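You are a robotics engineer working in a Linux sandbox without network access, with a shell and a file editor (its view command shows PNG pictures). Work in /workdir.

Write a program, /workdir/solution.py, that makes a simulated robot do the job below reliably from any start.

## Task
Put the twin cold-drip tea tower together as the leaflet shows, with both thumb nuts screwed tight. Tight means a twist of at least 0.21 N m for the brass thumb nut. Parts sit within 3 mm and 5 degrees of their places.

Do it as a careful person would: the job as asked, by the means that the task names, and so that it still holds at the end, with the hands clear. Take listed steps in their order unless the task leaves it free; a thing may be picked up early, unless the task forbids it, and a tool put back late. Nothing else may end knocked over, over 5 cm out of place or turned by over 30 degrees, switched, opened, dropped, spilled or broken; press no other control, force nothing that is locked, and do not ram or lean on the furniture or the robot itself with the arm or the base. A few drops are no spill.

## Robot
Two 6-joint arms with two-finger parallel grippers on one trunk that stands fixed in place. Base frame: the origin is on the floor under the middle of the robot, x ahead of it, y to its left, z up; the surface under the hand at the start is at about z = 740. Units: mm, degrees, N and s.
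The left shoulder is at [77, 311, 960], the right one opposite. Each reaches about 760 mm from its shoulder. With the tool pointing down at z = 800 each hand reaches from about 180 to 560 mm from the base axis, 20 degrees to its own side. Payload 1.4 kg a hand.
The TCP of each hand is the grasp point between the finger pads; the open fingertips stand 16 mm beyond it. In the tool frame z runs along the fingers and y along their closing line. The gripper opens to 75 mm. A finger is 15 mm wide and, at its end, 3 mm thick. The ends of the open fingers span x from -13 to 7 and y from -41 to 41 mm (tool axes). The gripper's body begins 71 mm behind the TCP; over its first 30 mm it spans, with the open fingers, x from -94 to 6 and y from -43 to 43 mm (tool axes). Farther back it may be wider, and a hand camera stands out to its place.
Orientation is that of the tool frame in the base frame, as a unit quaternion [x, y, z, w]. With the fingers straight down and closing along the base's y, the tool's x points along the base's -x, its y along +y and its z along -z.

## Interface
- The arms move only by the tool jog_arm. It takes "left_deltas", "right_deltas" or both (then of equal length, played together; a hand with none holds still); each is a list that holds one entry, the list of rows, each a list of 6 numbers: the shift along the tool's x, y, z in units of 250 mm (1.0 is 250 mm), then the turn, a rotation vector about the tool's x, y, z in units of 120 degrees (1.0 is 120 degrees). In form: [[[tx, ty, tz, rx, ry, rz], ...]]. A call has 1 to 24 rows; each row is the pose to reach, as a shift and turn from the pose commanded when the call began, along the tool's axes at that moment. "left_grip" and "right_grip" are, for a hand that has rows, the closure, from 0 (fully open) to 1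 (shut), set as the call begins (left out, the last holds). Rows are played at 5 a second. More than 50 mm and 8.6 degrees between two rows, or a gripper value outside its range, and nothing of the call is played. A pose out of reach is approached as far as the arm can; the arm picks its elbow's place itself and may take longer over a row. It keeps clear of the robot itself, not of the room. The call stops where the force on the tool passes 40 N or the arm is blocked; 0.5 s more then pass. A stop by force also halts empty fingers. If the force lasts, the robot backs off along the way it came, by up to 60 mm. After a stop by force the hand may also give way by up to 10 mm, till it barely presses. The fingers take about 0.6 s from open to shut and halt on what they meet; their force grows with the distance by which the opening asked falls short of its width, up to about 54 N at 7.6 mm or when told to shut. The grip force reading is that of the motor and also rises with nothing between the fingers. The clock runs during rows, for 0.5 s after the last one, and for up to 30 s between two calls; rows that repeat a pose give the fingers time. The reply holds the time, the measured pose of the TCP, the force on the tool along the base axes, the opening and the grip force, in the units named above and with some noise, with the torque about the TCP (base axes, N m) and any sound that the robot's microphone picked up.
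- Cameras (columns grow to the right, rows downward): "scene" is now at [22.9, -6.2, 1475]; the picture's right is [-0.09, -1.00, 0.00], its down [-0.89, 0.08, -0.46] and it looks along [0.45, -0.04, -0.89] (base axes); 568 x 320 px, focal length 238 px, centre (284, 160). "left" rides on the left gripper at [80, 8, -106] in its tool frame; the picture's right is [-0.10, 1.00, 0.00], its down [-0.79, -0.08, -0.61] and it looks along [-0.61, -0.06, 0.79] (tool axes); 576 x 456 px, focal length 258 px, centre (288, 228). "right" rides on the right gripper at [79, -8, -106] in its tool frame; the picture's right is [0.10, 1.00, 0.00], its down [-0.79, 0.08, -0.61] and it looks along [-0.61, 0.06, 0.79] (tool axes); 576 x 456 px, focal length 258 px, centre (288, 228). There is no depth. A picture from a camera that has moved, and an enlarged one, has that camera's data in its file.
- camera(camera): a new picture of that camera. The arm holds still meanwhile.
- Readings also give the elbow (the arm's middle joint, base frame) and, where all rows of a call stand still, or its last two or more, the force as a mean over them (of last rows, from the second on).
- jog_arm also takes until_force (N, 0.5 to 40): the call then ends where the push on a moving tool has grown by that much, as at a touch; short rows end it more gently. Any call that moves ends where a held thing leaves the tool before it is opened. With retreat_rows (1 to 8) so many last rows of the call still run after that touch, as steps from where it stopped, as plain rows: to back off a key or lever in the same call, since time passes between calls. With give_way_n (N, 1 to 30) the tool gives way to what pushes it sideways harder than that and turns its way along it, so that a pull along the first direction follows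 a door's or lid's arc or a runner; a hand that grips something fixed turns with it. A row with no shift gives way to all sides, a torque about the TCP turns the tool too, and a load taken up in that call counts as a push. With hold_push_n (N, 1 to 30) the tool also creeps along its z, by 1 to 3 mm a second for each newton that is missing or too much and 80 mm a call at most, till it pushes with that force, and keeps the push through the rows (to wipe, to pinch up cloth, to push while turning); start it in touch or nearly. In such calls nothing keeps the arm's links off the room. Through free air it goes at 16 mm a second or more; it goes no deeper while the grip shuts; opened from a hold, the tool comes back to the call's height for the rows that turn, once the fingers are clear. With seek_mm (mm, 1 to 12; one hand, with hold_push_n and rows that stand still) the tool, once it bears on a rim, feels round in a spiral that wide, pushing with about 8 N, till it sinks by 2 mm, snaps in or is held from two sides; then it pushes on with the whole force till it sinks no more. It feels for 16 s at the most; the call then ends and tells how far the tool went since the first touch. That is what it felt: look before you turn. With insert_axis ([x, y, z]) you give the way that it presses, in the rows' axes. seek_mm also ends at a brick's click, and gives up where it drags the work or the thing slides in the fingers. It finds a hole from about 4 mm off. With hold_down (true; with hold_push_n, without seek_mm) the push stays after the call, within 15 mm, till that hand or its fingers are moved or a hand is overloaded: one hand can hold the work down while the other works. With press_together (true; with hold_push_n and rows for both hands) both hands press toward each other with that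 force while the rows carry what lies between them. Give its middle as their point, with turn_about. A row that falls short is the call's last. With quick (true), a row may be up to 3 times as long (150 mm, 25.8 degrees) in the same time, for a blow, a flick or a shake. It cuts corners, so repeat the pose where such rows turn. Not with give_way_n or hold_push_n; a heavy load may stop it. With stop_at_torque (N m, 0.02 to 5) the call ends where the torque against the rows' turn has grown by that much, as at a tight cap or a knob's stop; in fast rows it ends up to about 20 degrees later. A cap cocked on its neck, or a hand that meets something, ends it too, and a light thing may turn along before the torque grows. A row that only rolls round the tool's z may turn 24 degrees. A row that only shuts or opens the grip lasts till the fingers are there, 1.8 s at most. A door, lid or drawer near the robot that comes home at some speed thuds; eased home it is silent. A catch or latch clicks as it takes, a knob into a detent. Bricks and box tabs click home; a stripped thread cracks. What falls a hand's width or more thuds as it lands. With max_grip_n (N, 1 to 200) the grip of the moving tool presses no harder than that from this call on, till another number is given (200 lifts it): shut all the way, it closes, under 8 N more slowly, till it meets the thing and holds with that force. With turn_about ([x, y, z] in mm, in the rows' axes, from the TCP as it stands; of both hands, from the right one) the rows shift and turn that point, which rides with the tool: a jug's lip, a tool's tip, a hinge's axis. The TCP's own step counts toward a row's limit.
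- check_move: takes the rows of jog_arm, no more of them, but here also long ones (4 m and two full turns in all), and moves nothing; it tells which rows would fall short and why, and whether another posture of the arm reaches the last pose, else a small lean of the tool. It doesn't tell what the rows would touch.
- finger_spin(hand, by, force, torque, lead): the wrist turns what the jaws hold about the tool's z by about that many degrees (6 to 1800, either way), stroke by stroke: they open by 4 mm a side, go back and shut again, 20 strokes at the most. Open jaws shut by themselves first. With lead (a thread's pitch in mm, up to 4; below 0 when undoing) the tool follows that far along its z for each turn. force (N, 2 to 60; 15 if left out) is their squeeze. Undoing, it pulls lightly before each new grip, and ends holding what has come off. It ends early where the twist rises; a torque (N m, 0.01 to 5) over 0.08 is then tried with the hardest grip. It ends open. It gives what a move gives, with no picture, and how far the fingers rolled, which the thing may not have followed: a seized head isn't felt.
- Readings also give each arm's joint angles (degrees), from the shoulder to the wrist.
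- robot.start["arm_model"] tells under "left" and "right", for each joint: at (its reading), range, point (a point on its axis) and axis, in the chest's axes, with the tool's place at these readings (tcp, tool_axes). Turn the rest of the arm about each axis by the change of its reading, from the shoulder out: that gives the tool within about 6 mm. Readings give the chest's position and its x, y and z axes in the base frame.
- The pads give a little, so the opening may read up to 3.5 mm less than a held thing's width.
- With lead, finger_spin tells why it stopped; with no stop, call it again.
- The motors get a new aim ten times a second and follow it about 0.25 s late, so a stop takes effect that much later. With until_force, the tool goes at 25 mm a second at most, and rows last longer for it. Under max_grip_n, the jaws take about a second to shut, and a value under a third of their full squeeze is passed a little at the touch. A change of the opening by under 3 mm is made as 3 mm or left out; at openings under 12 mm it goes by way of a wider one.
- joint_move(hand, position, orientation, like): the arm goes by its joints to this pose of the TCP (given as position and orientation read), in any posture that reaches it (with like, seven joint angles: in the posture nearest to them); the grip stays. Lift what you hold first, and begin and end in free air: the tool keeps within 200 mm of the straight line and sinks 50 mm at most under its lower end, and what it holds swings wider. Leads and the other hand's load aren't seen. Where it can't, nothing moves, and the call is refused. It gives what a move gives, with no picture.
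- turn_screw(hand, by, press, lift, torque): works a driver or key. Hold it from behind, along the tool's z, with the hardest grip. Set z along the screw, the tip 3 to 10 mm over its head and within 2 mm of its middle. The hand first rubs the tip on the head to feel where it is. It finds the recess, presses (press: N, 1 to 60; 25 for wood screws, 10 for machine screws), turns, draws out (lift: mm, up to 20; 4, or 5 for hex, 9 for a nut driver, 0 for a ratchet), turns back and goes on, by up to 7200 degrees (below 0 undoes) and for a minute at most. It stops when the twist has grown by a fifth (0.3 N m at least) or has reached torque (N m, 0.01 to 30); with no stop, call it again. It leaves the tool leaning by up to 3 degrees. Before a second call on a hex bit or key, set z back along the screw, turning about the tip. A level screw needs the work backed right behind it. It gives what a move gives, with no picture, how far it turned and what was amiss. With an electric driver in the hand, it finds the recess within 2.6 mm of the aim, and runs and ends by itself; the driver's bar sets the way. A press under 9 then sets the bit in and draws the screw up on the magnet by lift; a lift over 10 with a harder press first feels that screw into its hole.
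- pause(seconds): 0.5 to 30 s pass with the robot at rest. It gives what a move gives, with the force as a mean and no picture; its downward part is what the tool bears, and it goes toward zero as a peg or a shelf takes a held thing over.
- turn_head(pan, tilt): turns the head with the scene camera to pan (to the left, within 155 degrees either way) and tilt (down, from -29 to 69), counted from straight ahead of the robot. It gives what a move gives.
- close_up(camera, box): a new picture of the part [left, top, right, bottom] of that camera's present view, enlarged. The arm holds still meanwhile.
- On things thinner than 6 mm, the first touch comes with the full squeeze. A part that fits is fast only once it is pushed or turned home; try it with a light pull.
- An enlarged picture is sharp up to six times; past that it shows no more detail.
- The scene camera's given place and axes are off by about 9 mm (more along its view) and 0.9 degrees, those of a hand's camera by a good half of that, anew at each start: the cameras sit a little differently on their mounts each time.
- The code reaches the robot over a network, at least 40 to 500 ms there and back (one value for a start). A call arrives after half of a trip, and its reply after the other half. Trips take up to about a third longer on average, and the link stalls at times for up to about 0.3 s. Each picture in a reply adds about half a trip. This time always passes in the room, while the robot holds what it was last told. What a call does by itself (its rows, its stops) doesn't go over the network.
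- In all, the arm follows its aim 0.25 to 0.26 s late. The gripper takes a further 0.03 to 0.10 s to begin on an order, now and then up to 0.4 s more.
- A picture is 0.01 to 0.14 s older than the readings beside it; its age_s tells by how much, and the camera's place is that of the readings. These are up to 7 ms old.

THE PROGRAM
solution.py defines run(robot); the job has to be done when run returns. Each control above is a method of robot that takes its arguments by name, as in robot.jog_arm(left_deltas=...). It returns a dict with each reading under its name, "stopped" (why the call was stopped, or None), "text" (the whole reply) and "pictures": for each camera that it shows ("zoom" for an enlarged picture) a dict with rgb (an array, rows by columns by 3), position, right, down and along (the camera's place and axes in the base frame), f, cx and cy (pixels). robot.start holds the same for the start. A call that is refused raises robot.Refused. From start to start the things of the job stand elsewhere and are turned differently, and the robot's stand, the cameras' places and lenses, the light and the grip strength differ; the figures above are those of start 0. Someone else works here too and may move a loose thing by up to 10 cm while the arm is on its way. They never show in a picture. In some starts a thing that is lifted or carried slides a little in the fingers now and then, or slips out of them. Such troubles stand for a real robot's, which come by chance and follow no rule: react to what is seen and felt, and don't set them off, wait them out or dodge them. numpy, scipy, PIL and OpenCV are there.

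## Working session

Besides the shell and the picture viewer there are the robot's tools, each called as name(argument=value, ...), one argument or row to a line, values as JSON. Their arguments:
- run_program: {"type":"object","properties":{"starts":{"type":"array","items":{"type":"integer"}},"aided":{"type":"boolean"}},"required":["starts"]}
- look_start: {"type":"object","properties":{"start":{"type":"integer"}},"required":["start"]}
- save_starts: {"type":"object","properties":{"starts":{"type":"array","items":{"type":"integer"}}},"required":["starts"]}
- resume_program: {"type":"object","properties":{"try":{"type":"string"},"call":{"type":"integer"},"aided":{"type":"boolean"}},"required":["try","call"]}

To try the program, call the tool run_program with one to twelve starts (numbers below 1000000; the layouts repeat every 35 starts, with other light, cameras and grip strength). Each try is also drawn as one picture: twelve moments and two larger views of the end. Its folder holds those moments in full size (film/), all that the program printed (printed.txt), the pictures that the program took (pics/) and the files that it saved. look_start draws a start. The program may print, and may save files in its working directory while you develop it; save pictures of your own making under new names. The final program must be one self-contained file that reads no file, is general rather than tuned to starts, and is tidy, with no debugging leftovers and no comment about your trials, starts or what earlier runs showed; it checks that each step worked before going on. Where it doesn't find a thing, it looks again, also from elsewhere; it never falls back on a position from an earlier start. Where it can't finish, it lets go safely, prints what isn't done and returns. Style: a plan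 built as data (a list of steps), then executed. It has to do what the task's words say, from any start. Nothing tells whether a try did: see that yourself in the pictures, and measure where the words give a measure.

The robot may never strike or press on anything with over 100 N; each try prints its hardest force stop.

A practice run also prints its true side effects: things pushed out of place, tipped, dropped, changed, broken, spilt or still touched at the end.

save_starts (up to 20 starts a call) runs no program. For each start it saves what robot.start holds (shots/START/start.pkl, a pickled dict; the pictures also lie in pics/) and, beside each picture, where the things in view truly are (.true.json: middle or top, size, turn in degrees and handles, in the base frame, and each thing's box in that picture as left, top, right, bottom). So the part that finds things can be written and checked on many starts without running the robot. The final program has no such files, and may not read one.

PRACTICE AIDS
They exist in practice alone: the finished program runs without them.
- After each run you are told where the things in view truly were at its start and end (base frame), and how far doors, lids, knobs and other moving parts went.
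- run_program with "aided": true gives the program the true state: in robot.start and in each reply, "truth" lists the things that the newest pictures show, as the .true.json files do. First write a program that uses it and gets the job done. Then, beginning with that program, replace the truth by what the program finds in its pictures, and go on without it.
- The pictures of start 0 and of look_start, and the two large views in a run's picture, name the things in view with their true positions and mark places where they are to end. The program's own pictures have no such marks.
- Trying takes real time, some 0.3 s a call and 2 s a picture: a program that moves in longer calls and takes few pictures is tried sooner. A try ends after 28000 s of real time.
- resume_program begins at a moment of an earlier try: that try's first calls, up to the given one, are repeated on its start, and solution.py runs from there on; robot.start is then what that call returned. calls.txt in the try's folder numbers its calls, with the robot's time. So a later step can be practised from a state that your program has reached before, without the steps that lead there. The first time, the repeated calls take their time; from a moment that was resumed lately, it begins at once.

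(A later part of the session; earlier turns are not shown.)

View /tmp/a.png

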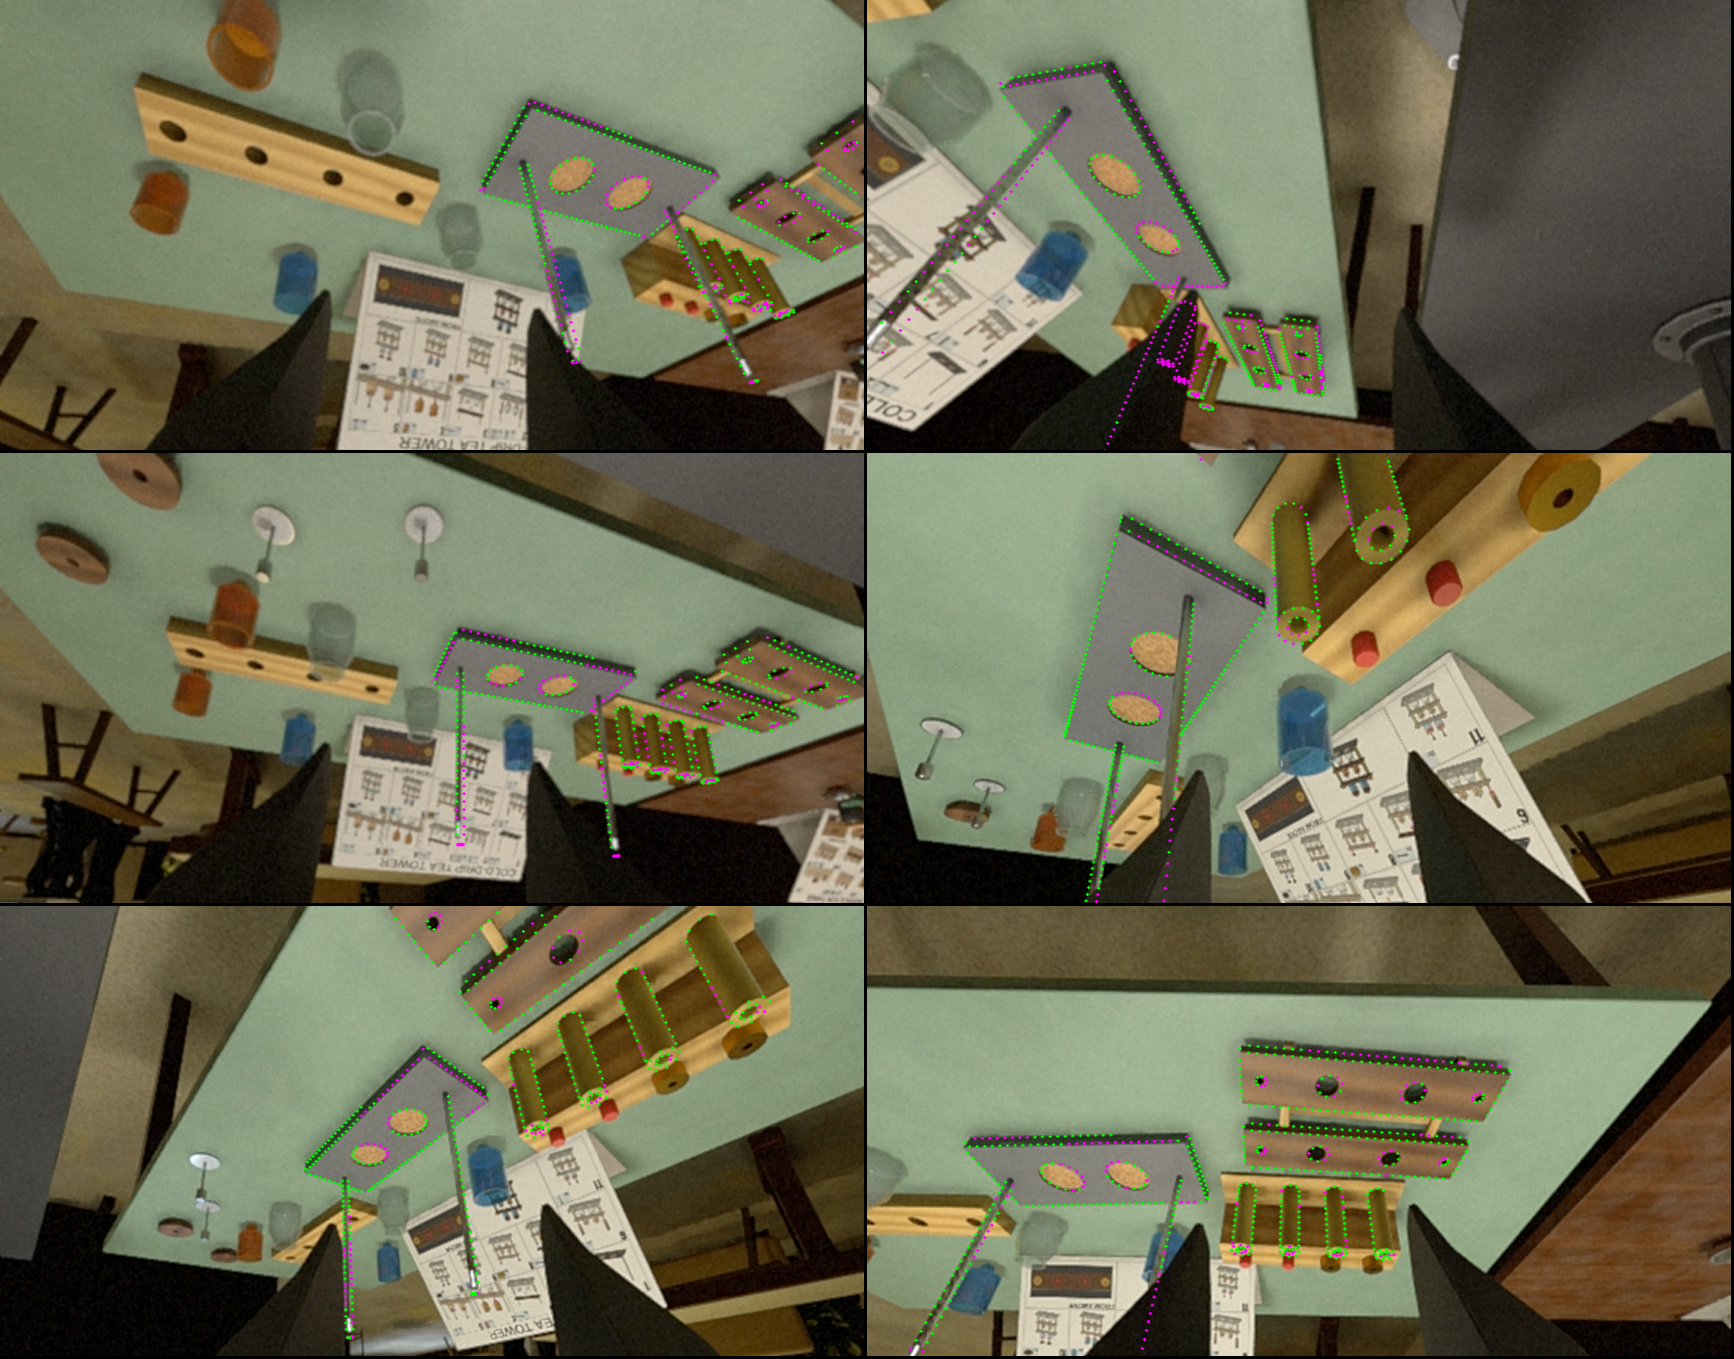

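```bash
cd /workdir; ls -la . src dev runs; cat build.py; cat src/10_geometry.py
```

```text
.:
total 60
drwxr-xr-x  8 agent agent 4096 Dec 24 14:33 .
drwxr-xr-x 22 root  root  4096 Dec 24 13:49 ..
-rw-r--r--  1 agent agent  286 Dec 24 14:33 build.py
drwxr-xr-x  2 agent agent 4096 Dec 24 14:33 dev
-rw-r--r--  1 agent agent 1078 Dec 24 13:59 k0.py
drwxr-xr-x  2 agent agent 4096 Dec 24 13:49 pics
drwxr-xr-x 13 agent agent 4096 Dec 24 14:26 runs
drwxr-xr-x 37 agent agent 4096 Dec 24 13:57 shots
-rw-r--r--  1 agent agent 5589 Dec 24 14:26 solution.py
drwxr-xr-x  2 agent agent 4096 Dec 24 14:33 src
drwxr-xr-x  3 agent agent 4096 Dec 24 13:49 start0
-rw-r--r--  1 agent agent  848 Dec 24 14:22 t.py
-rw-r--r--  1 agent agent  763 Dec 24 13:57 tr.py

dev:
total 100
drwxr-xr-x 2 agent agent  4096 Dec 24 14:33 .
drwxr-xr-x 8 agent agent  4096 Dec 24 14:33 ..
-rw-r--r-- 1 agent agent  1763 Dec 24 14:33 align.py
-rw-r--r-- 1 agent agent   773 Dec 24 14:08 data.py
-rw-r--r-- 1 agent agent   878 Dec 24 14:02 e1.py
-rw-r--r-- 1 agent agent  1651 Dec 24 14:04 e2.py
-rw-r--r-- 1 agent agent  3117 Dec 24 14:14 e3.py
-rw-r--r-- 1 agent agent   886 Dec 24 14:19 e4.py
-rw-r--r-- 1 agent agent  1320 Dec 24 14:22 e5.py
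-rw-r--r-- 1 agent agent  1098 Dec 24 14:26 e6.py
-rw-r--r-- 1 agent agent  2430 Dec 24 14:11 fit1.py
-rw-r--r-- 1 agent agent  2105 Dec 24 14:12 fit2.py
-rw-r--r-- 1 agent agent  1682 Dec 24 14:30 fit3.py
-rw-r--r-- 1 agent agent  2164 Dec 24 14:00 kin.py
-rw-r--r-- 1 agent agent   617 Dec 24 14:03 mont.py
-rw-r--r-- 1 agent agent  2714 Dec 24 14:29 rect.py
-rw-r--r-- 1 agent agent  2327 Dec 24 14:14 rig0.py
-rw-r--r-- 1 agent agent  4209 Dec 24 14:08 sfm.py
-rw-r--r-- 1 agent agent 20017 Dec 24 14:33 sol.py
-rw-r--r-- 1 agent agent  1415 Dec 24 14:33 viz.py

runs:
total 52
drwxr-xr-x 13 agent agent 4096 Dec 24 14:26 .
drwxr-xr-x  8 agent agent 4096 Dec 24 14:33 ..
drwxr-xr-x  4 agent agent 4096 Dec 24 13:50 001_start0
drwxr-xr-x  4 agent agent 4096 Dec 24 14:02 004_start0
drwxr-xr-x  4 agent agent 4096 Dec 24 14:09 005_start11
drwxr-xr-x  4 agent agent 4096 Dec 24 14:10 005_start17
drwxr-xr-x  4 agent agent 4096 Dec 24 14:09 005_start9
drwxr-xr-x  4 agent agent 4096 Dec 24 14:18 006_start11
drwxr-xr-x  4 agent agent 4096 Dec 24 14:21 007_start11
drwxr-xr-x  4 agent agent 4096 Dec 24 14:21 007_start3
drwxr-xr-x  4 agent agent 4096 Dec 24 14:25 008_start11
drwxr-xr-x  4 agent agent 4096 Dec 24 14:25 008_start9
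drwxr-xr-x  4 agent agent 4096 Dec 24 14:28 009_start11

src:
total 32
drwxr-xr-x 2 agent agent  4096 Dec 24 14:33 .
drwxr-xr-x 8 agent agent  4096 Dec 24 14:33 ..
-rw-r--r-- 1 agent agent  2298 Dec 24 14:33 10_geometry.py
-rw-r--r-- 1 agent agent  6001 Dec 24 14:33 20_shapes.py
-rw-r--r-- 1 agent agent 11718 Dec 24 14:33 30_fitting.py
import glob,sys
src=''.join(open(f).read() for f in sorted(glob.glob('/workdir/src/*.py')))
open('/workdir/dev/sol.py','w').write(src)
if len(sys.argv)>1:
    extra=''.join('\n\n'+open(f).read() for f in sys.argv[1:] if f!='final')
    open('/workdir/solution.py','w').write(src+extra)
"""Builds the twin cold-drip tea tower.

The program calibrates its cameras and arms against the things on the table, then works through
PLAN. Every part is found by fitting its outline to pictures, fetched along collision-checked
paths, seated while the cameras watch it, and checked before the next step begins.
Lengths are in mm; poses are 4 x 4 matrices in the base frame.
"""
import itertools

import cv2
import numpy as np
from scipy.spatial import ConvexHull
from scipy.spatial.transform import Rotation

# ---------------------------------------------------------------------------- poses

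DEG = np.pi / 180
UP = np.array([0.0, 0.0, 1.0])
TABLE = 740.0


def pose(turn=None, at=(0, 0, 0)):
    matrix = np.eye(4)
    if turn is not None:
        matrix[:3, :3] = turn
    matrix[:3, 3] = at
    return matrix


def shift(x, y, z):
    return pose(at=(x, y, z))


def rotation(vector):
    return cv2.Rodrigues(np.asarray(vector, float))[0]


def spin(axis, angle):
    return pose(rotation(np.eye(3)[axis] * angle))


def inverse(T):
    return pose(T[:3, :3].T, -T[:3, :3].T @ T[:3, 3])


def nudge(twist):
    return pose(rotation(twist[3:]), twist[:3])


def twist_of(T):
    return np.r_[T[:3, 3], Rotation.from_matrix(T[:3, :3]).as_rotvec()]


def apply(T, points):
    return np.asarray(points, float) @ T[:3, :3].T + T[:3, 3]


def moved(T, offset):
    return pose(T[:3, :3], T[:3, 3] + offset)


def blend(A, B, share):
    turn = twist_of(inverse(A) @ B)[3:] * share
    return pose(A[:3, :3] @ rotation(turn), A[:3, 3] + (B[:3, 3] - A[:3, 3]) * share)


def unit(v):
    return v / np.maximum(np.linalg.norm(v, axis=-1, keepdims=True), 1e-9)


def angle_between(a, b):
    return np.arccos(np.clip(unit(a) @ unit(b), -1, 1))


def turn_onto(a, b):
    """The shortest rotation that takes direction a to direction b."""
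    return rotation(unit(np.cross(a, b)) * angle_between(a, b))


def heading(T):
    return np.arctan2(T[1, 0], T[0, 0])


def skew(v):
    return np.array([[0, -v[2], v[1]], [v[2], 0, -v[0]], [-v[1], v[0], 0]])


def spread(shifts, turns):
    """Standard deviations of a pose (mm, degrees) as a matrix that maps unit noise to a twist."""
    sigma = np.r_[np.broadcast_to(shifts, 3), np.broadcast_to(turns, 3) * DEG]
    return np.diag(sigma)[:, sigma > 0]
```

```bash
cd /workdir; cat src/20_shapes.py; cat src/30_fitting.py
```

```text
# ---------------------------------------------------------------------------- shapes

FACES = 14


def padded(planes):
    return np.vstack([planes, np.repeat(planes[-1:], FACES - len(planes), 0)])


class Shape:
    """Visible edges (circles, sides of cones, straight lines) and convex solids of a rigid thing."""

    def __init__(self):
        self.rings, self.walls, self.lines = np.zeros((0, 4)), np.zeros((0, 6)), np.zeros((0, 2, 3))
        self.planes, self.corners = np.zeros((0, FACES, 4)), []

    def ring(self, radius, z, at=(0, 0)):
        self.rings = np.vstack([self.rings, [*at, z, radius]])
        return self

    def line(self, a, b):
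        self.lines = np.vstack([self.lines, [[a, b]]])
        return self

    def solid(self, planes, corners):
        self.planes = np.vstack([self.planes, [padded(planes)]])
        self.corners.append(np.array(corners, float))
        return self

    def lathe(self, outline, rings=(), at=(0, 0)):
        """A turned body; outline and rings are (radius, height) pairs."""
        around = np.arange(12) * np.pi / 6
        c, s = np.cos(around), np.sin(around)
        for (r0, z0), (r1, z1) in zip(outline, outline[1:]):
            if z1 > z0:
                self.walls = np.vstack([self.walls, [*at, z0, r0, z1, r1]])
                slope = (r1 - r0) / (z1 - z0)
                sides = np.c_[c, s, -slope + 0 * c, slope * z0 - 0.98 * r0 - c * at[0] - s * at[1]]
                corners = [np.c_[at[0] + r * c, at[1] + r * s, z + 0 * c] for r, z in ((r0, z0), (r1, z1))]
                self.solid(np.vstack([sides / np.hypot(1, slope), [[0, 0, -1, z0], [0, 0, 1, -z1]]]), np.vstack(corners))
        for radius, z in rings:
            self.ring(radius, z, at)
        return self

    def hull(self, corners):
        return self.solid(np.unique(ConvexHull(corners).equations.round(4), axis=0), corners)

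    def box(self, xs, ys, zs, edges=True):
        corners = np.array(list(itertools.product(xs, ys, zs)), float)
        for a, b in itertools.combinations(corners, 2):
            if edges and (a != b).sum() == 1:
                self.line(a, b)
        return self.hull(corners)

    def planes_at(self, T):
        return self.planes @ inverse(T)

    def contour(self, eye, step):
        """Points about a step apart on the edges as seen from eye, their tangents and edge numbers."""
        points, tangents = [], []
        segments = list(self.lines)
        for x, y, z0, r0, z1, r1 in self.walls:
            radius_at_eye = r0 + (r1 - r0) * (eye[2] - z0) / (z1 - z0)
            cosine = radius_at_eye / max(np.hypot(eye[0] - x, eye[1] - y), 1e-6)
            if abs(cosine) < 0.97:
                for a in np.arctan2(eye[1] - y, eye[0] - x) + np.arccos(cosine) * np.array([-1, 1]):
                    segments.append(np.array([[x + r * np.cos(a), y + r * np.sin(a), z] for r, z in ((r0, z0), (r1, z1))]))
        for a, b in segments:
            count = int(min(np.linalg.norm(b - a) / step, 40))
            points.append(a + (b - a) * ((np.arange(count) + 1) / (count + 1))[:, None])
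            tangents.append(np.tile(unit(b - a), (count, 1)))
        for x, y, z, radius in self.rings:
            a = np.linspace(0, 2 * np.pi, int(np.clip(2 * np.pi * radius / step, 8, 48)), endpoint=False)
            points.append(np.c_[x + radius * np.cos(a), y + radius * np.sin(a), z + 0 * a])
            tangents.append(np.c_[-np.sin(a), np.cos(a), 0 * a])
        edges = np.repeat(np.arange(len(points)), [len(p) for p in points])
        return np.vstack(points), np.vstack(tangents), edges


def hidden(points, eye, planes):
    """Which points lie behind one of the convex solids, seen from eye."""
    if not len(planes) or not len(points):
        return np.zeros(len(points), bool)
    at_eye = (planes[..., :3] @ eye + planes[..., 3]).astype(np.float32)
    at_point = (planes[..., :3] @ points.T + planes[..., 3:]).astype(np.float32)
    near = ~((at_eye > 0) & (at_point.min(2) > 0)).any(1)
    at_eye, at_point = at_eye[near][..., None], at_point[near]
    rise = at_eye - at_point
    crossing = -at_point / np.where(np.abs(rise) < 1e-6, 1e-6, rise)
    enters = np.where(rise <= -1e-6, crossing, 0).max(1)
    leaves = np.where(rise > -1e-6, crossing, 1).min(1)
    return (np.maximum(enters, 0) < np.minimum(leaves, 1)).any(0)


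def grown(planes, margin):
    return planes - np.array([0, 0, 0, margin])


ROD_X, SEAT_X = 110.0, 42.0
SLAB, ROD_TOP = 14.0, 264.0


def base_shape():
    shape = Shape().box((-135, 135), (-55, 55), (0, SLAB))
    for side in (-1, 1):
        shape.lathe([(4.4, SLAB), (4.4, ROD_TOP - 2), (3.2, ROD_TOP)], [(3.2, ROD_TOP)], (side * ROD_X, 0))
        shape.ring(25, SLAB, (side * SEAT_X, 0))
    return shape


def shelf_shape():
    shape = Shape().box((-130, 130), (-28, 28), (0, 12))
    for side, z in itertools.product((-1, 1), (0, 12)):
        shape.ring(5.3, z, (side * ROD_X, 0)).ring(12, z, (side * SEAT_X, 0))
    return shape


def vessel_shape(radius, height, wall):
    outline = [(7, 0), (10.5, 4), (10.5, 14), (radius, 14), (radius, height)]
    return Shape().lathe(outline, [(7, 0), (radius, 14), (radius, height), (radius - wall, height)])


SHAPES = {
    "base": base_shape(),
    "shelf": shelf_shape(),
    "spacer": Shape().lathe([(11.92, 0), (11.92, 100)], [(11.92, 0), (11.92, 100), (5.8, 0), (5.8, 100)]),
    "flask": Shape().lathe([(24, 0), (29, 6), (29, 50), (20, 70), (20, 79)], [(29, 6), (20, 79), (17, 79)]),
    "chamber": vessel_shape(23, 72, 3),
    "tank": vessel_shape(28, 92, 2.5),
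    "filter": Shape().lathe([(18.5, 1.5), (18.5, 6), (2, 6), (2, 52), (6.2, 52), (6.2, 68)], [(18.5, 1.5), (18.5, 6), (6.2, 52), (5.2, 68)]),
    "lid": Shape().lathe([(25, 0), (25, 7), (28.5, 7), (28.5, 19)], [(28.5, 7), (28.5, 19), (5.2, 19)]),
    "nut": Shape().lathe([(16.7, 0), (16.7, 18)], [(16.7, 0), (16.7, 18), (4.7, 0), (4.7, 18)]),
    "needle": Shape().lathe([(2, 0), (2, 75), (8.8, 75), (8.8, 95)], [(8.8, 75), (7.5, 95)]),
}


# ---------------------------------------------------------------------------- fitting outlines to pictures

class View:
    """A picture with its lens, and the solids of the robot that hide things in it."""

    def __init__(self, rgb, f, centre, blockers=np.zeros((0, FACES, 4))):
        self.rgb, self.f, self.centre, self.blockers = rgb, f, np.array(centre) - 0.5, blockers
        self.size = np.array(rgb.shape[1::-1])
        self.forget()
        self.grain = max(0.35, np.median(np.linalg.norm(np.diff(self.smooth()[::3], axis=1), axis=2)))

    def forget(self):
        self._smooth, self._lines = None, {}

    def smooth(self):
        if self._smooth is None:
            self._smooth = cv2.GaussianBlur(self.rgb.astype(np.float32), (0, 0), 0.6)
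        return self._smooth

    def line_field(self, blur):
        """Direction of the edge at each pixel as a doubled angle, with a length that tends to 1 on clear edges."""
        if 0 not in self._lines:
            image = cv2.GaussianBlur(self.smooth(), (0, 0), 0.6)
            gx, gy = (cv2.Sobel(image, -1, *d, scale=1 / 8) for d in ((1, 0), (0, 1)))
            xx, yy, xy = (np.einsum("ijk,ijk->ij", a, b) for a, b in ((gx, gx), (gy, gy), (gx, gy)))
            self._lines[0] = np.dstack([xx - yy, 2 * xy]) / (xx + yy + np.float32(1.2 * self.grain) ** 2)[..., None]
        if blur not in self._lines:
            self._lines[blur] = cv2.GaussianBlur(self._lines[0], (0, 0), blur) * np.float32(np.hypot(1, blur / 1.5))
        return self._lines[blur]

    def project(self, local):
        return local[..., :2] / np.maximum(local[..., 2:], 1) * self.f + self.centre

    def inside(self, pixels, border=3):
        return ((pixels >= border) & (pixels <= self.size - 1 - border)).all(-1)

    def match(self, pixels, normals, blur=0):
        """How well edges run through the pixels; the last axes are samples and coordinates."""
        field = self.line_field(blur).reshape(-1, 2)
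        x = np.clip(pixels[..., 0] + 0.5, 0, self.size[0] - 1).astype(np.int32)
        y = np.clip(pixels[..., 1] + 0.5, 0, self.size[1] - 1).astype(np.int32)
        doubled = np.c_[normals[:, 0] ** 2 - normals[:, 1] ** 2, 2 * normals[:, 0] * normals[:, 1]].astype(np.float32)
        found = np.take(field, y * self.size[0] + x, axis=0)
        return found.reshape(*found.shape[:-2], -1) @ doubled.ravel() / len(normals)

    def edge_offsets(self, pixels, normals, edges, reach):
        """Distance along each normal to the nearest clear edge, and how clear that edge is (0 to 1)."""
        steps = np.arange(-np.ceil(reach) - 1.5, np.ceil(reach) + 1.6, 0.5)
        along = np.c_[-normals[:, 1], normals[:, 0]]
        grid = pixels[:, None] + steps[:, None] * normals[:, None]
        colours = sum(cv2.remap(self.smooth(), (grid + k * along[:, None]).astype(np.float32), None,
                                cv2.INTER_LINEAR, borderMode=cv2.BORDER_REPLICATE) for k in (-2, -1, 0, 1, 2)) / 5
        slope = np.linalg.norm(colours[:, 3:] - colours[:, :-3], axis=2) / 1.5
        slope = (slope[:, 1:] + slope[:, :-1]) / 2
        steps = steps[2:-2]
        left, middle, right = slope[:, :-2], slope[:, 1:-1], slope[:, 2:]
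        clear = middle ** 2 / (middle ** 2 + (2 * self.grain) ** 2)
        merit = np.where((middle >= left) & (middle > right),
                         clear * middle ** 0.3 * np.exp(-0.5 * (steps[1:-1] / (0.6 * reach)) ** 2), 0)
        best = np.arange(len(pixels)), merit.argmax(1)
        bend = np.minimum(left[best] - 2 * middle[best] + right[best], -1e-6)
        offsets = steps[1:-1][best[1]] + np.clip(0.25 * (left[best] - right[best]) / bend, -0.25, 0.25)
        return offsets, np.where(merit[best] > 0, clear[best], 0)


class Node:
    """A pose: its parent's, then a fixed step, then a twist made of the unknowns in columns."""

    def __init__(self, parent, step, columns=None, basis=None):
        self.parent, self.step, self.columns, self.basis = parent, step, columns, basis


class Sighting:
    """One shape in one picture, and what its edges say about the pose between them."""

    def __init__(self, view, camera, node, shape, others, slack):
        self.view, self.camera, self.node, self.shape, self.others, self.slack = view, camera, node, shape, others, slack
        self.points, self.quality, self.count, self.used = None, 0.0, 0, False


class Adjustment:
    """Least-squares estimate of linked poses from outlines in pictures. All unknowns have unit priors."""

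    def __init__(self):
        self.x, self.sightings, self.cache = np.zeros(0), [], {}
        self.random = np.random.default_rng(0)

    def unknowns(self, count):
        self.x, self.cache = np.r_[self.x, np.zeros(count)], {}
        return np.arange(len(self.x) - count, len(self.x))

    def node(self, step, basis=None, parent=None):
        return Node(parent, step, None if basis is None else self.unknowns(basis.shape[1]), basis)

    def evaluate(self, node):
        """The node's pose, and the derivative of its twist about the base origin by the unknowns."""
        if node is None:
            return np.eye(4), np.zeros((6, len(self.x)))
        if node not in self.cache:
            T, slope = self.evaluate(node.parent)
            T = T @ node.step
            if node.basis is not None:
                before, T, slope = T[:3, :3], T @ nudge(node.basis @ self.x[node.columns]), slope.copy()
                turns = (before + T[:3, :3]) / 2 @ node.basis[3:]
                slope[:, node.columns] += np.vstack([before @ node.basis[:3] + skew(T[:3, 3]) @ turns, turns])
            self.cache[node] = T, slope
        return self.cache[node]

    def pose(self, node):
        return self.evaluate(node)[0]

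    def relative_slope(self, s):
        return self.evaluate(s.node)[1] - self.evaluate(s.camera)[1]

    def project(self, s):
        """Pixels of the sighting's points and their derivatives by a twist about the base origin."""
        camera, world = self.pose(s.camera), apply(self.pose(s.node), s.points)
        local = apply(inverse(camera), world)
        depth = np.maximum(local[:, 2:], 1)
        by_point = np.stack([camera[:3, k] - camera[:3, 2] * local[:, k:k + 1] / depth for k in (0, 1)], 1)
        by_point *= (s.view.f / depth)[..., None]
        return s.view.project(local), np.concatenate([by_point, np.cross(world[:, None], by_point)], 2)

    def sample(self, s):
        """Chooses the visible points of the outline at the present estimate."""
        T, camera = self.pose(s.node), self.pose(s.camera)
        eye, relative = camera[:3, 3], inverse(camera) @ T
        s.scale = s.view.f / np.linalg.norm(apply(relative, np.vstack(s.shape.corners).mean(0)))
        points, tangents, edges = s.shape.contour(apply(inverse(T), eye), 5 / s.scale)
        local = apply(relative, points)
        pixels = s.view.project(local)
        along = s.view.project(apply(relative, points + 0.1 * tangents)) - pixels
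        keep = s.view.inside(pixels) & (local[:, 2] > 30) & (np.linalg.norm(along, axis=1) > 0.015 * s.view.f / np.abs(local[:, 2]))
        solids = grown(np.vstack([s.shape.planes_at(T), s.others]), -0.6)
        keep[keep] = ~hidden(apply(T, points[keep]), eye, np.vstack([solids, s.view.blockers]))
        along = unit(along[keep])
        s.points, s.normals, s.edges, s.count = points[keep], np.c_[along[:, 1], -along[:, 0]], edges[keep], keep.sum()
        return s.count >= 12

    def measure(self, s, reach):
        s.used = self.sample(s)
        s.quality = 0.0
        if s.used:
            pixels = self.project(s)[0]
            offsets, s.clear = s.view.edge_offsets(pixels, s.normals, s.edges, reach)
            s.targets = pixels + offsets[:, None] * s.normals
            s.tolerance = np.hypot(0.35 * reach, s.slack * s.scale)
            s.quality = np.mean(s.clear * np.exp(-0.5 * offsets ** 2 / (0.8 ** 2 + (2 * s.slack * s.scale) ** 2)))

    def normal_equations(self):
        matrix, vector = np.eye(len(self.x)), -self.x
        for s in self.sightings:
            if s.used:
                pixels, slopes = self.project(s)
                misses, rows = ((s.targets - pixels) * s.normals).sum(1), np.einsum("ij,ijk->ik", s.normals, slopes)
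                trust = s.clear ** 2 / (1 + (misses / s.tolerance) ** 2) ** 2
                shared = (0.2 ** 2 + (s.slack * s.scale) ** 2) * np.bincount(s.edges, trust)[s.edges]
                weighted = rows.T * (trust / (0.4 ** 2 + shared))
                relative = self.relative_slope(s)
                matrix += relative.T @ (weighted @ rows) @ relative
                vector = vector + relative.T @ (weighted @ misses)
        return matrix, vector

    def solve(self, rounds=2):
        for _ in range(rounds):
            self.x, self.cache = self.x + np.linalg.solve(*self.normal_equations()), {}

    def covariance(self):
        return np.linalg.inv(self.normal_equations()[0])

    def doubt(self, node, point=(0, 0, 0), against=None):
        """Standard deviation in mm of a point on the node along its worst direction."""
        T, slope = self.evaluate(node)
        slope = slope - self.evaluate(against)[1]
        rows = slope[:3] - skew(apply(T, point)) @ slope[3:]
        return np.sqrt(np.linalg.eigvalsh(rows @ self.covariance() @ rows.T)[-1])

    def search(self, s):
        """Moves the estimate to where the outline best meets the edges, within what is not yet known."""
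        if not self.sample(s):
            return
        covariance, relative = self.covariance(), self.relative_slope(s)
        pick = slice(None, None, max(1, s.count // 120))
        pixels, slopes = (a[pick] for a in self.project(s))
        flat = slopes.reshape(-1, 6)
        metric = np.linalg.cholesky(flat.T @ flat / len(pixels) + 1e-9 * np.eye(6)).T @ relative
        variances, axes = np.linalg.eigh(metric @ covariance @ metric.T)
        sigmas = np.sqrt(np.maximum(variances, 1e-9))
        if sigmas[-1] < 0.6:
            return
        modes = covariance @ metric.T @ axes / sigmas
        shifts = (flat @ relative @ modes).astype(np.float32)
        trials = self.random.normal(size=(int(np.clip(40 * sigmas[-1] * sigmas[-2], 150, 2500)), 6)) * 1.3
        trials[0] = 0
        for blur in [b for b in (5, 2.5, 1.2) if b < 0.5 * sigmas[-1]] + [0, 0, 0]:
            places = pixels.astype(np.float32) + (trials.astype(np.float32) @ shifts.T).reshape(len(trials), -1, 2)
            best = trials[np.argsort(0.004 * (trials ** 2).sum(1) - s.view.match(places, s.normals[pick], blur))[:12]]
            scatter = np.minimum(0.7, max(0.5, 0.6 * blur) / sigmas)
            trials = np.vstack([best, np.repeat(best, 25, 0) + self.random.normal(size=(300, 6)) * scatter])
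        self.x, self.cache = self.x + modes @ best[0], {}
        if np.linalg.norm(best[0] * sigmas) > 12 and not getattr(s, "searched", False):
            s.searched = True
            self.search(s)

    def see(self, view, camera, node, shape, others=np.zeros((0, FACES, 4)), slack=0.15, least=0.3):
        """Adds a sighting and updates the estimate; takes it back if the outline is not in the picture."""
        s = Sighting(view, camera, node, shape, others, slack)
        before = self.x.copy()
        self.search(s)
        self.sightings.append(s)
        for reach in (3, 2):
            self.measure(s, reach)
            self.solve()
        self.measure(s, 2)
        if s.quality < least:
            self.sightings.pop()
            s.used, self.x, self.cache = False, before, {}
        return s

    def polish(self, rounds=2):
        for _ in range(rounds):
            for s in self.sightings:
                self.measure(s, 2)
            self.solve()
```

```bash
cd /workdir; cat dev/kin.py; cat dev/rig0.py; cat dev/data.py; cat tr.py; cat dev/viz.py; cat dev/mont.py
```

```text
import numpy as np
from scipy.spatial.transform import Rotation as Rot
SIDE={'left':1.0,'right':-1.0}
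LIM=np.radians([[-148,173],[-88,118],[2,175],[-88,88],[2,178],[-118,118]])
def rx(a): c,s=np.cos(a),np.sin(a); return np.array([[1,0,0],[0,c,-s],[0,s,c]])
def ry(a): c,s=np.cos(a),np.sin(a); return np.array([[c,0,s],[0,1,0],[-s,0,c]])
def rz(a): c,s=np.cos(a),np.sin(a); return np.array([[c,-s,0],[s,c,0],[0,0,1]])
def pose(R=np.eye(3),p=(0,0,0)):
    T=np.eye(4);T[:3,:3]=R;T[:3,3]=p;return T
def inv(T): return pose(T[:3,:3].T,-T[:3,:3].T@T[:3,3])
R0=np.array([[0,0,1],[0,1,0],[-1,0,0.]])
def frames(hand,q):
    s=SIDE[hand]
    T1=pose(rz(-s*q[0]),(60,300*s,960))
    T2=T1@pose(ry(q[1]),(20,0,0))
    T3=T2@pose(ry(q[2]-np.pi/2),(0,0,264))
    T4=T3@pose(ry(q[3]),(245,0,60))
    T5=T4@pose(rz(s*(q[4]-np.pi/2)),(74,0,0))
    T6=T5@pose(rx(-s*q[5]))
    return [T1,T2,T3,T4,T5,T6,T6@pose(R0,(166.3,0,-44))]
def fk(hand,q): return frames(hand,q)[-1]
def ik(hand,T):
    s=SIDE[hand]
    W=T[:3,3]-166.3*T[:3,2]-44*T[:3,0]-(60,300*s,960)
    az=np.arctan2(W[1],W[0])
    M=rz(-az)@T[:3,:3]@R0.T
    pitch=np.arctan2(-M[2,0],M[0,0]); yaw=np.arcsin(np.clip(M[1,0],-1,1)); roll=np.arctan2(-M[1,2],M[1,1])
    r=np.hypot(W[0],W[1])-20-74*np.cos(pitch); z=W[2]+74*np.sin(pitch)
    L1,L2=264,np.hypot(245,60); d=np.hypot(r,z)
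    if d>=L1+L2-1e-6 or d<30: return None
    q2=np.arctan2(r,z)-np.arccos((L1*L1+d*d-L2*L2)/(2*L1*d))
    q3=np.pi-np.arccos((L1*L1+L2*L2-d*d)/(2*L1*L2))+np.arctan2(60,245)
    return np.array([-s*az,q2,q3,pitch-q2-q3+np.pi/2,np.pi/2+s*yaw,-s*roll])
def margin(q):
    return -1e3 if q is None else np.degrees(min((q-LIM[:,0]).min(),(LIM[:,1]-q).min()))
def tool(p,az,th,roll=0):
    "tool pitched th (deg) from straight down toward azimuth az (deg)"
    return pose(rz(np.radians(az))@ry(-np.radians(th))@np.diag([-1.,1,-1])@rz(np.radians(roll)),p)
def read_q(r,h): return np.radians(np.delete(r[h+'_joint angles'],2))
def read_T(r,h): return pose(Rot.from_quat(r[h+'_orientation']).as_matrix(),r[h+'_position'])
def cam_T(c): 
    R=np.array([c['right'],c['down'],c['along']]).T; u,_,v=np.linalg.svd(R); return pose(u@v,c['position'])
import pickle,time,os,builtins
_f=open('out.txt','w')
def print(*a): builtins.print(*a,file=_f,flush=True)
class Rig:
    def __init__(s,robot):
        s.robot=robot; s.r=robot.start; s.log=[('start',{},s.strip(s.r))]
        s.cmd={h:read_T(s.r,h) for h in SIDE}; s.t0=time.time()
    def strip(s,r):
        d=dict(r); d['pictures']={k:{a:b for a,b in v.items() if a!='rgb'} for k,v in r.get('pictures',{}).items()}; return d
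    def call(s,name,**kw):
        t=time.time(); r=getattr(s.robot,name)(**kw)
        s.log.append((name,kw,s.strip(r)))
        if 'left_position' in r: s.r=r
        print(len(s.log)-1,name,'t',r.get('t'),'real %.1f'%(time.time()-t),r['stopped'],list(r.get('pictures',{})))
        return r
    def save(s): pickle.dump(s.log,open('log.pkl','wb'))
    def T(s,h): return read_T(s.r,h)
    def rows(s,h,poses,**kw):
        while poses:
            part,poses=poses[:24],poses[24:]
            B=inv(s.cmd[h]); rows=[]
            for P in part:
                D=B@P; rows.append([float(x) for x in (*(D[:3,3]/250),*(Rot.from_matrix(D[:3,:3]).as_rotvec(degrees=True)/120))])
            r=s.call('jog_arm',**{h+'_deltas':[rows]},**kw)
            s.cmd[h]=part[-1]
            if r['stopped']: s.cmd[h]=s.T(h); break
        return r
    def line(s,h,T,step=40,turn=7,hold=0,**kw):
        A=s.cmd[h]; v=Rot.from_matrix(A[:3,:3].T@T[:3,:3]).as_rotvec()
        n=int(max(1,np.ceil(np.linalg.norm(T[:3,3]-A[:3,3])/step),np.ceil(np.degrees(np.linalg.norm(v))/turn)))
        P=[pose(A[:3,:3]@Rot.from_rotvec(v*k/n).as_matrix(),A[:3,3]+(T[:3,3]-A[:3,3])*k/n) for k in range(1,n+1)]
        return s.rows(h,P+[T]*hold,**kw)
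    def joints(s,h,T,hold=0,**kw):
        a,b=ik(h,s.cmd[h]),ik(h,T); assert margin(b)>0,('unreachable',T)
        for n in range(1,200):
            P=[fk(h,a+(b-a)*k/n) for k in range(n+1)]
            if all(np.linalg.norm(x[:3,3]-y[:3,3])<45 and Rot.from_matrix(x[:3,:3].T@y[:3,:3]).magnitude()<np.radians(8) for x,y in zip(P,P[1:])): break
        r=s.rows(h,P[1:]+[T]*hold,**kw)
        s.err(h); return r
    def err(s,h):
        M=s.T(h); C=s.cmd[h]
        print('   err',(M[:3,3]-C[:3,3]).round(1),Rot.from_matrix(M[:3,:3]@C[:3,:3].T).as_rotvec(degrees=True).round(2),'dq',np.degrees(read_q(s.r,h)-ik(h,C)).round(2),'F',s.r[h+'_contact_force'],s.r[h+'_moment'])
import pickle,glob,json,os,sys
import numpy as np, cv2
sys.path.insert(0,'/workdir/dev')
from kin import *
def load(run):
    "pictures of a run, each with the readings that held when it was taken"
    log=pickle.load(open(f'{run}/log.pkl','rb'))
    files=sorted(f for f in glob.glob(f'{run}/pics/*.png') if not os.path.basename(f).startswith('000'))
    out=[];r=log[0][2];k=0;prev=r
    for i,(name,kw,rep) in enumerate(log[1:],1):
        if 'left_position' in rep: prev=r; r=rep
        if name in('camera','close_up'):
            c=dict(list(rep['pictures'].values())[0]); c.update(file=files[k],cam=kw['camera'],zoom=name=='close_up',r=r,prev=prev,call=i); k+=1
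            out.append(c)
    return log,out
def img(c): return cv2.imread(c['file'])[:,:,::-1].copy()
import json,glob,pickle
def truth(s):
    out=[]
    for c in('scene','right','left'):
        for t in json.load(open(f'shots/{s}/pics/000_{c}.true.json'))['things']:
            if not any(o['name']==t['name'] and o['centre']==t['centre'] for o in out): out.append(t)
    return out
if __name__=='__main__':
  for s in range(35):
    T=truth(s); st=pickle.load(open(f'shots/{s}/start.pkl','rb'))
    print('---',s,len(T),st['chest position'],st['head pan, tilt'],st['left_position'],st['right_position'])
    d={}
    for t in T: d.setdefault(t['name'],[]).append(t)
    print('  '+' | '.join(n.split()[-1]+' '+' '.join('(%d,%d,%d;%d%s)'%(*t['centre'],t['yaw'],(' TILT%d'%t['tilt'] if t['tilt'] else '')) for t in L) for n,L in d.items() if 'spacer' not in n))
import numpy as np,cv2
def overlay(adj,sightings,k=2,gain=1.0,crop=False):
    v=sightings[0].view
    I=cv2.resize(np.clip(255*(v.rgb/255.)**.8*gain,0,255).astype(np.uint8),None,fx=k,fy=k,interpolation=cv2.INTER_CUBIC);allp=[]
    for s in sightings:
        if s.points is None or not len(s.points): continue
        px=adj.project(s)[0];allp.append(px)
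        ok=np.abs(((s.targets-px)*s.normals).sum(1))<max(1,s.tolerance) if s.used and len(s.targets)==len(px) else np.zeros(len(px),bool)
        for p,o,c in zip((px+.5)*k-.5,ok,s.clear if s.used and len(s.clear)==len(px) else ok):
            cv2.circle(I,(int(p[0]*16),int(p[1]*16)),14,(0,255,0) if o and c>.4 else (255,0,255),-1,cv2.LINE_AA,4)
    if crop and allp:
        P=np.vstack(allp)*k;lo=np.maximum(P.min(0)-25,0).astype(int);hi=(P.max(0)+25).astype(int);I=I[lo[1]:hi[1],lo[0]:hi[0]]
    return np.ascontiguousarray(I)
def label(I,t):
    cv2.putText(I,t,(3,13),0,.45,(0,0,0),3);cv2.putText(I,t,(3,13),0,.45,(255,255,0),1);return I
def sheet(ims,f='/tmp/a.png',W=1800):
    rows=[[]];w=0
    for i in ims:
        if w+i.shape[1]>W and rows[-1]: rows.append([]);w=0
        rows[-1].append(i);w+=i.shape[1]+3
    R=[np.hstack([np.pad(i,((0,max(j.shape[0] for j in r)-i.shape[0]+3),(0,3),(0,0))) for i in r]) for r in rows];w=max(r.shape[1] for r in R)
    cv2.imwrite(f,np.vstack([np.pad(r,((0,0),(0,w-r.shape[1]),(0,0))) for r in R])[:,:,::-1])
import sys
from PIL import Image, ImageDraw
def mont(files,out,cols=3,scale=1):
    ims=[Image.open(f).convert('RGB') for f in files]
    ims=[i.resize((int(i.width*scale),int(i.height*scale)),Image.LANCZOS) for i in ims]
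    w=max(i.width for i in ims);h=max(i.height for i in ims)
    W=Image.new('RGB',(w*min(cols,len(ims)),h*((len(ims)+cols-1)//cols)))
    for k,(i,f) in enumerate(zip(ims,files)):
        ImageDraw.Draw(i).text((4,4),f.split('/')[-1],fill='yellow'); W.paste(i,((k%cols)*w,(k//cols)*h))
    W.save(out)
if __name__=='__main__': mont(sys.argv[4:],sys.argv[1],int(sys.argv[2]),float(sys.argv[3]))
```

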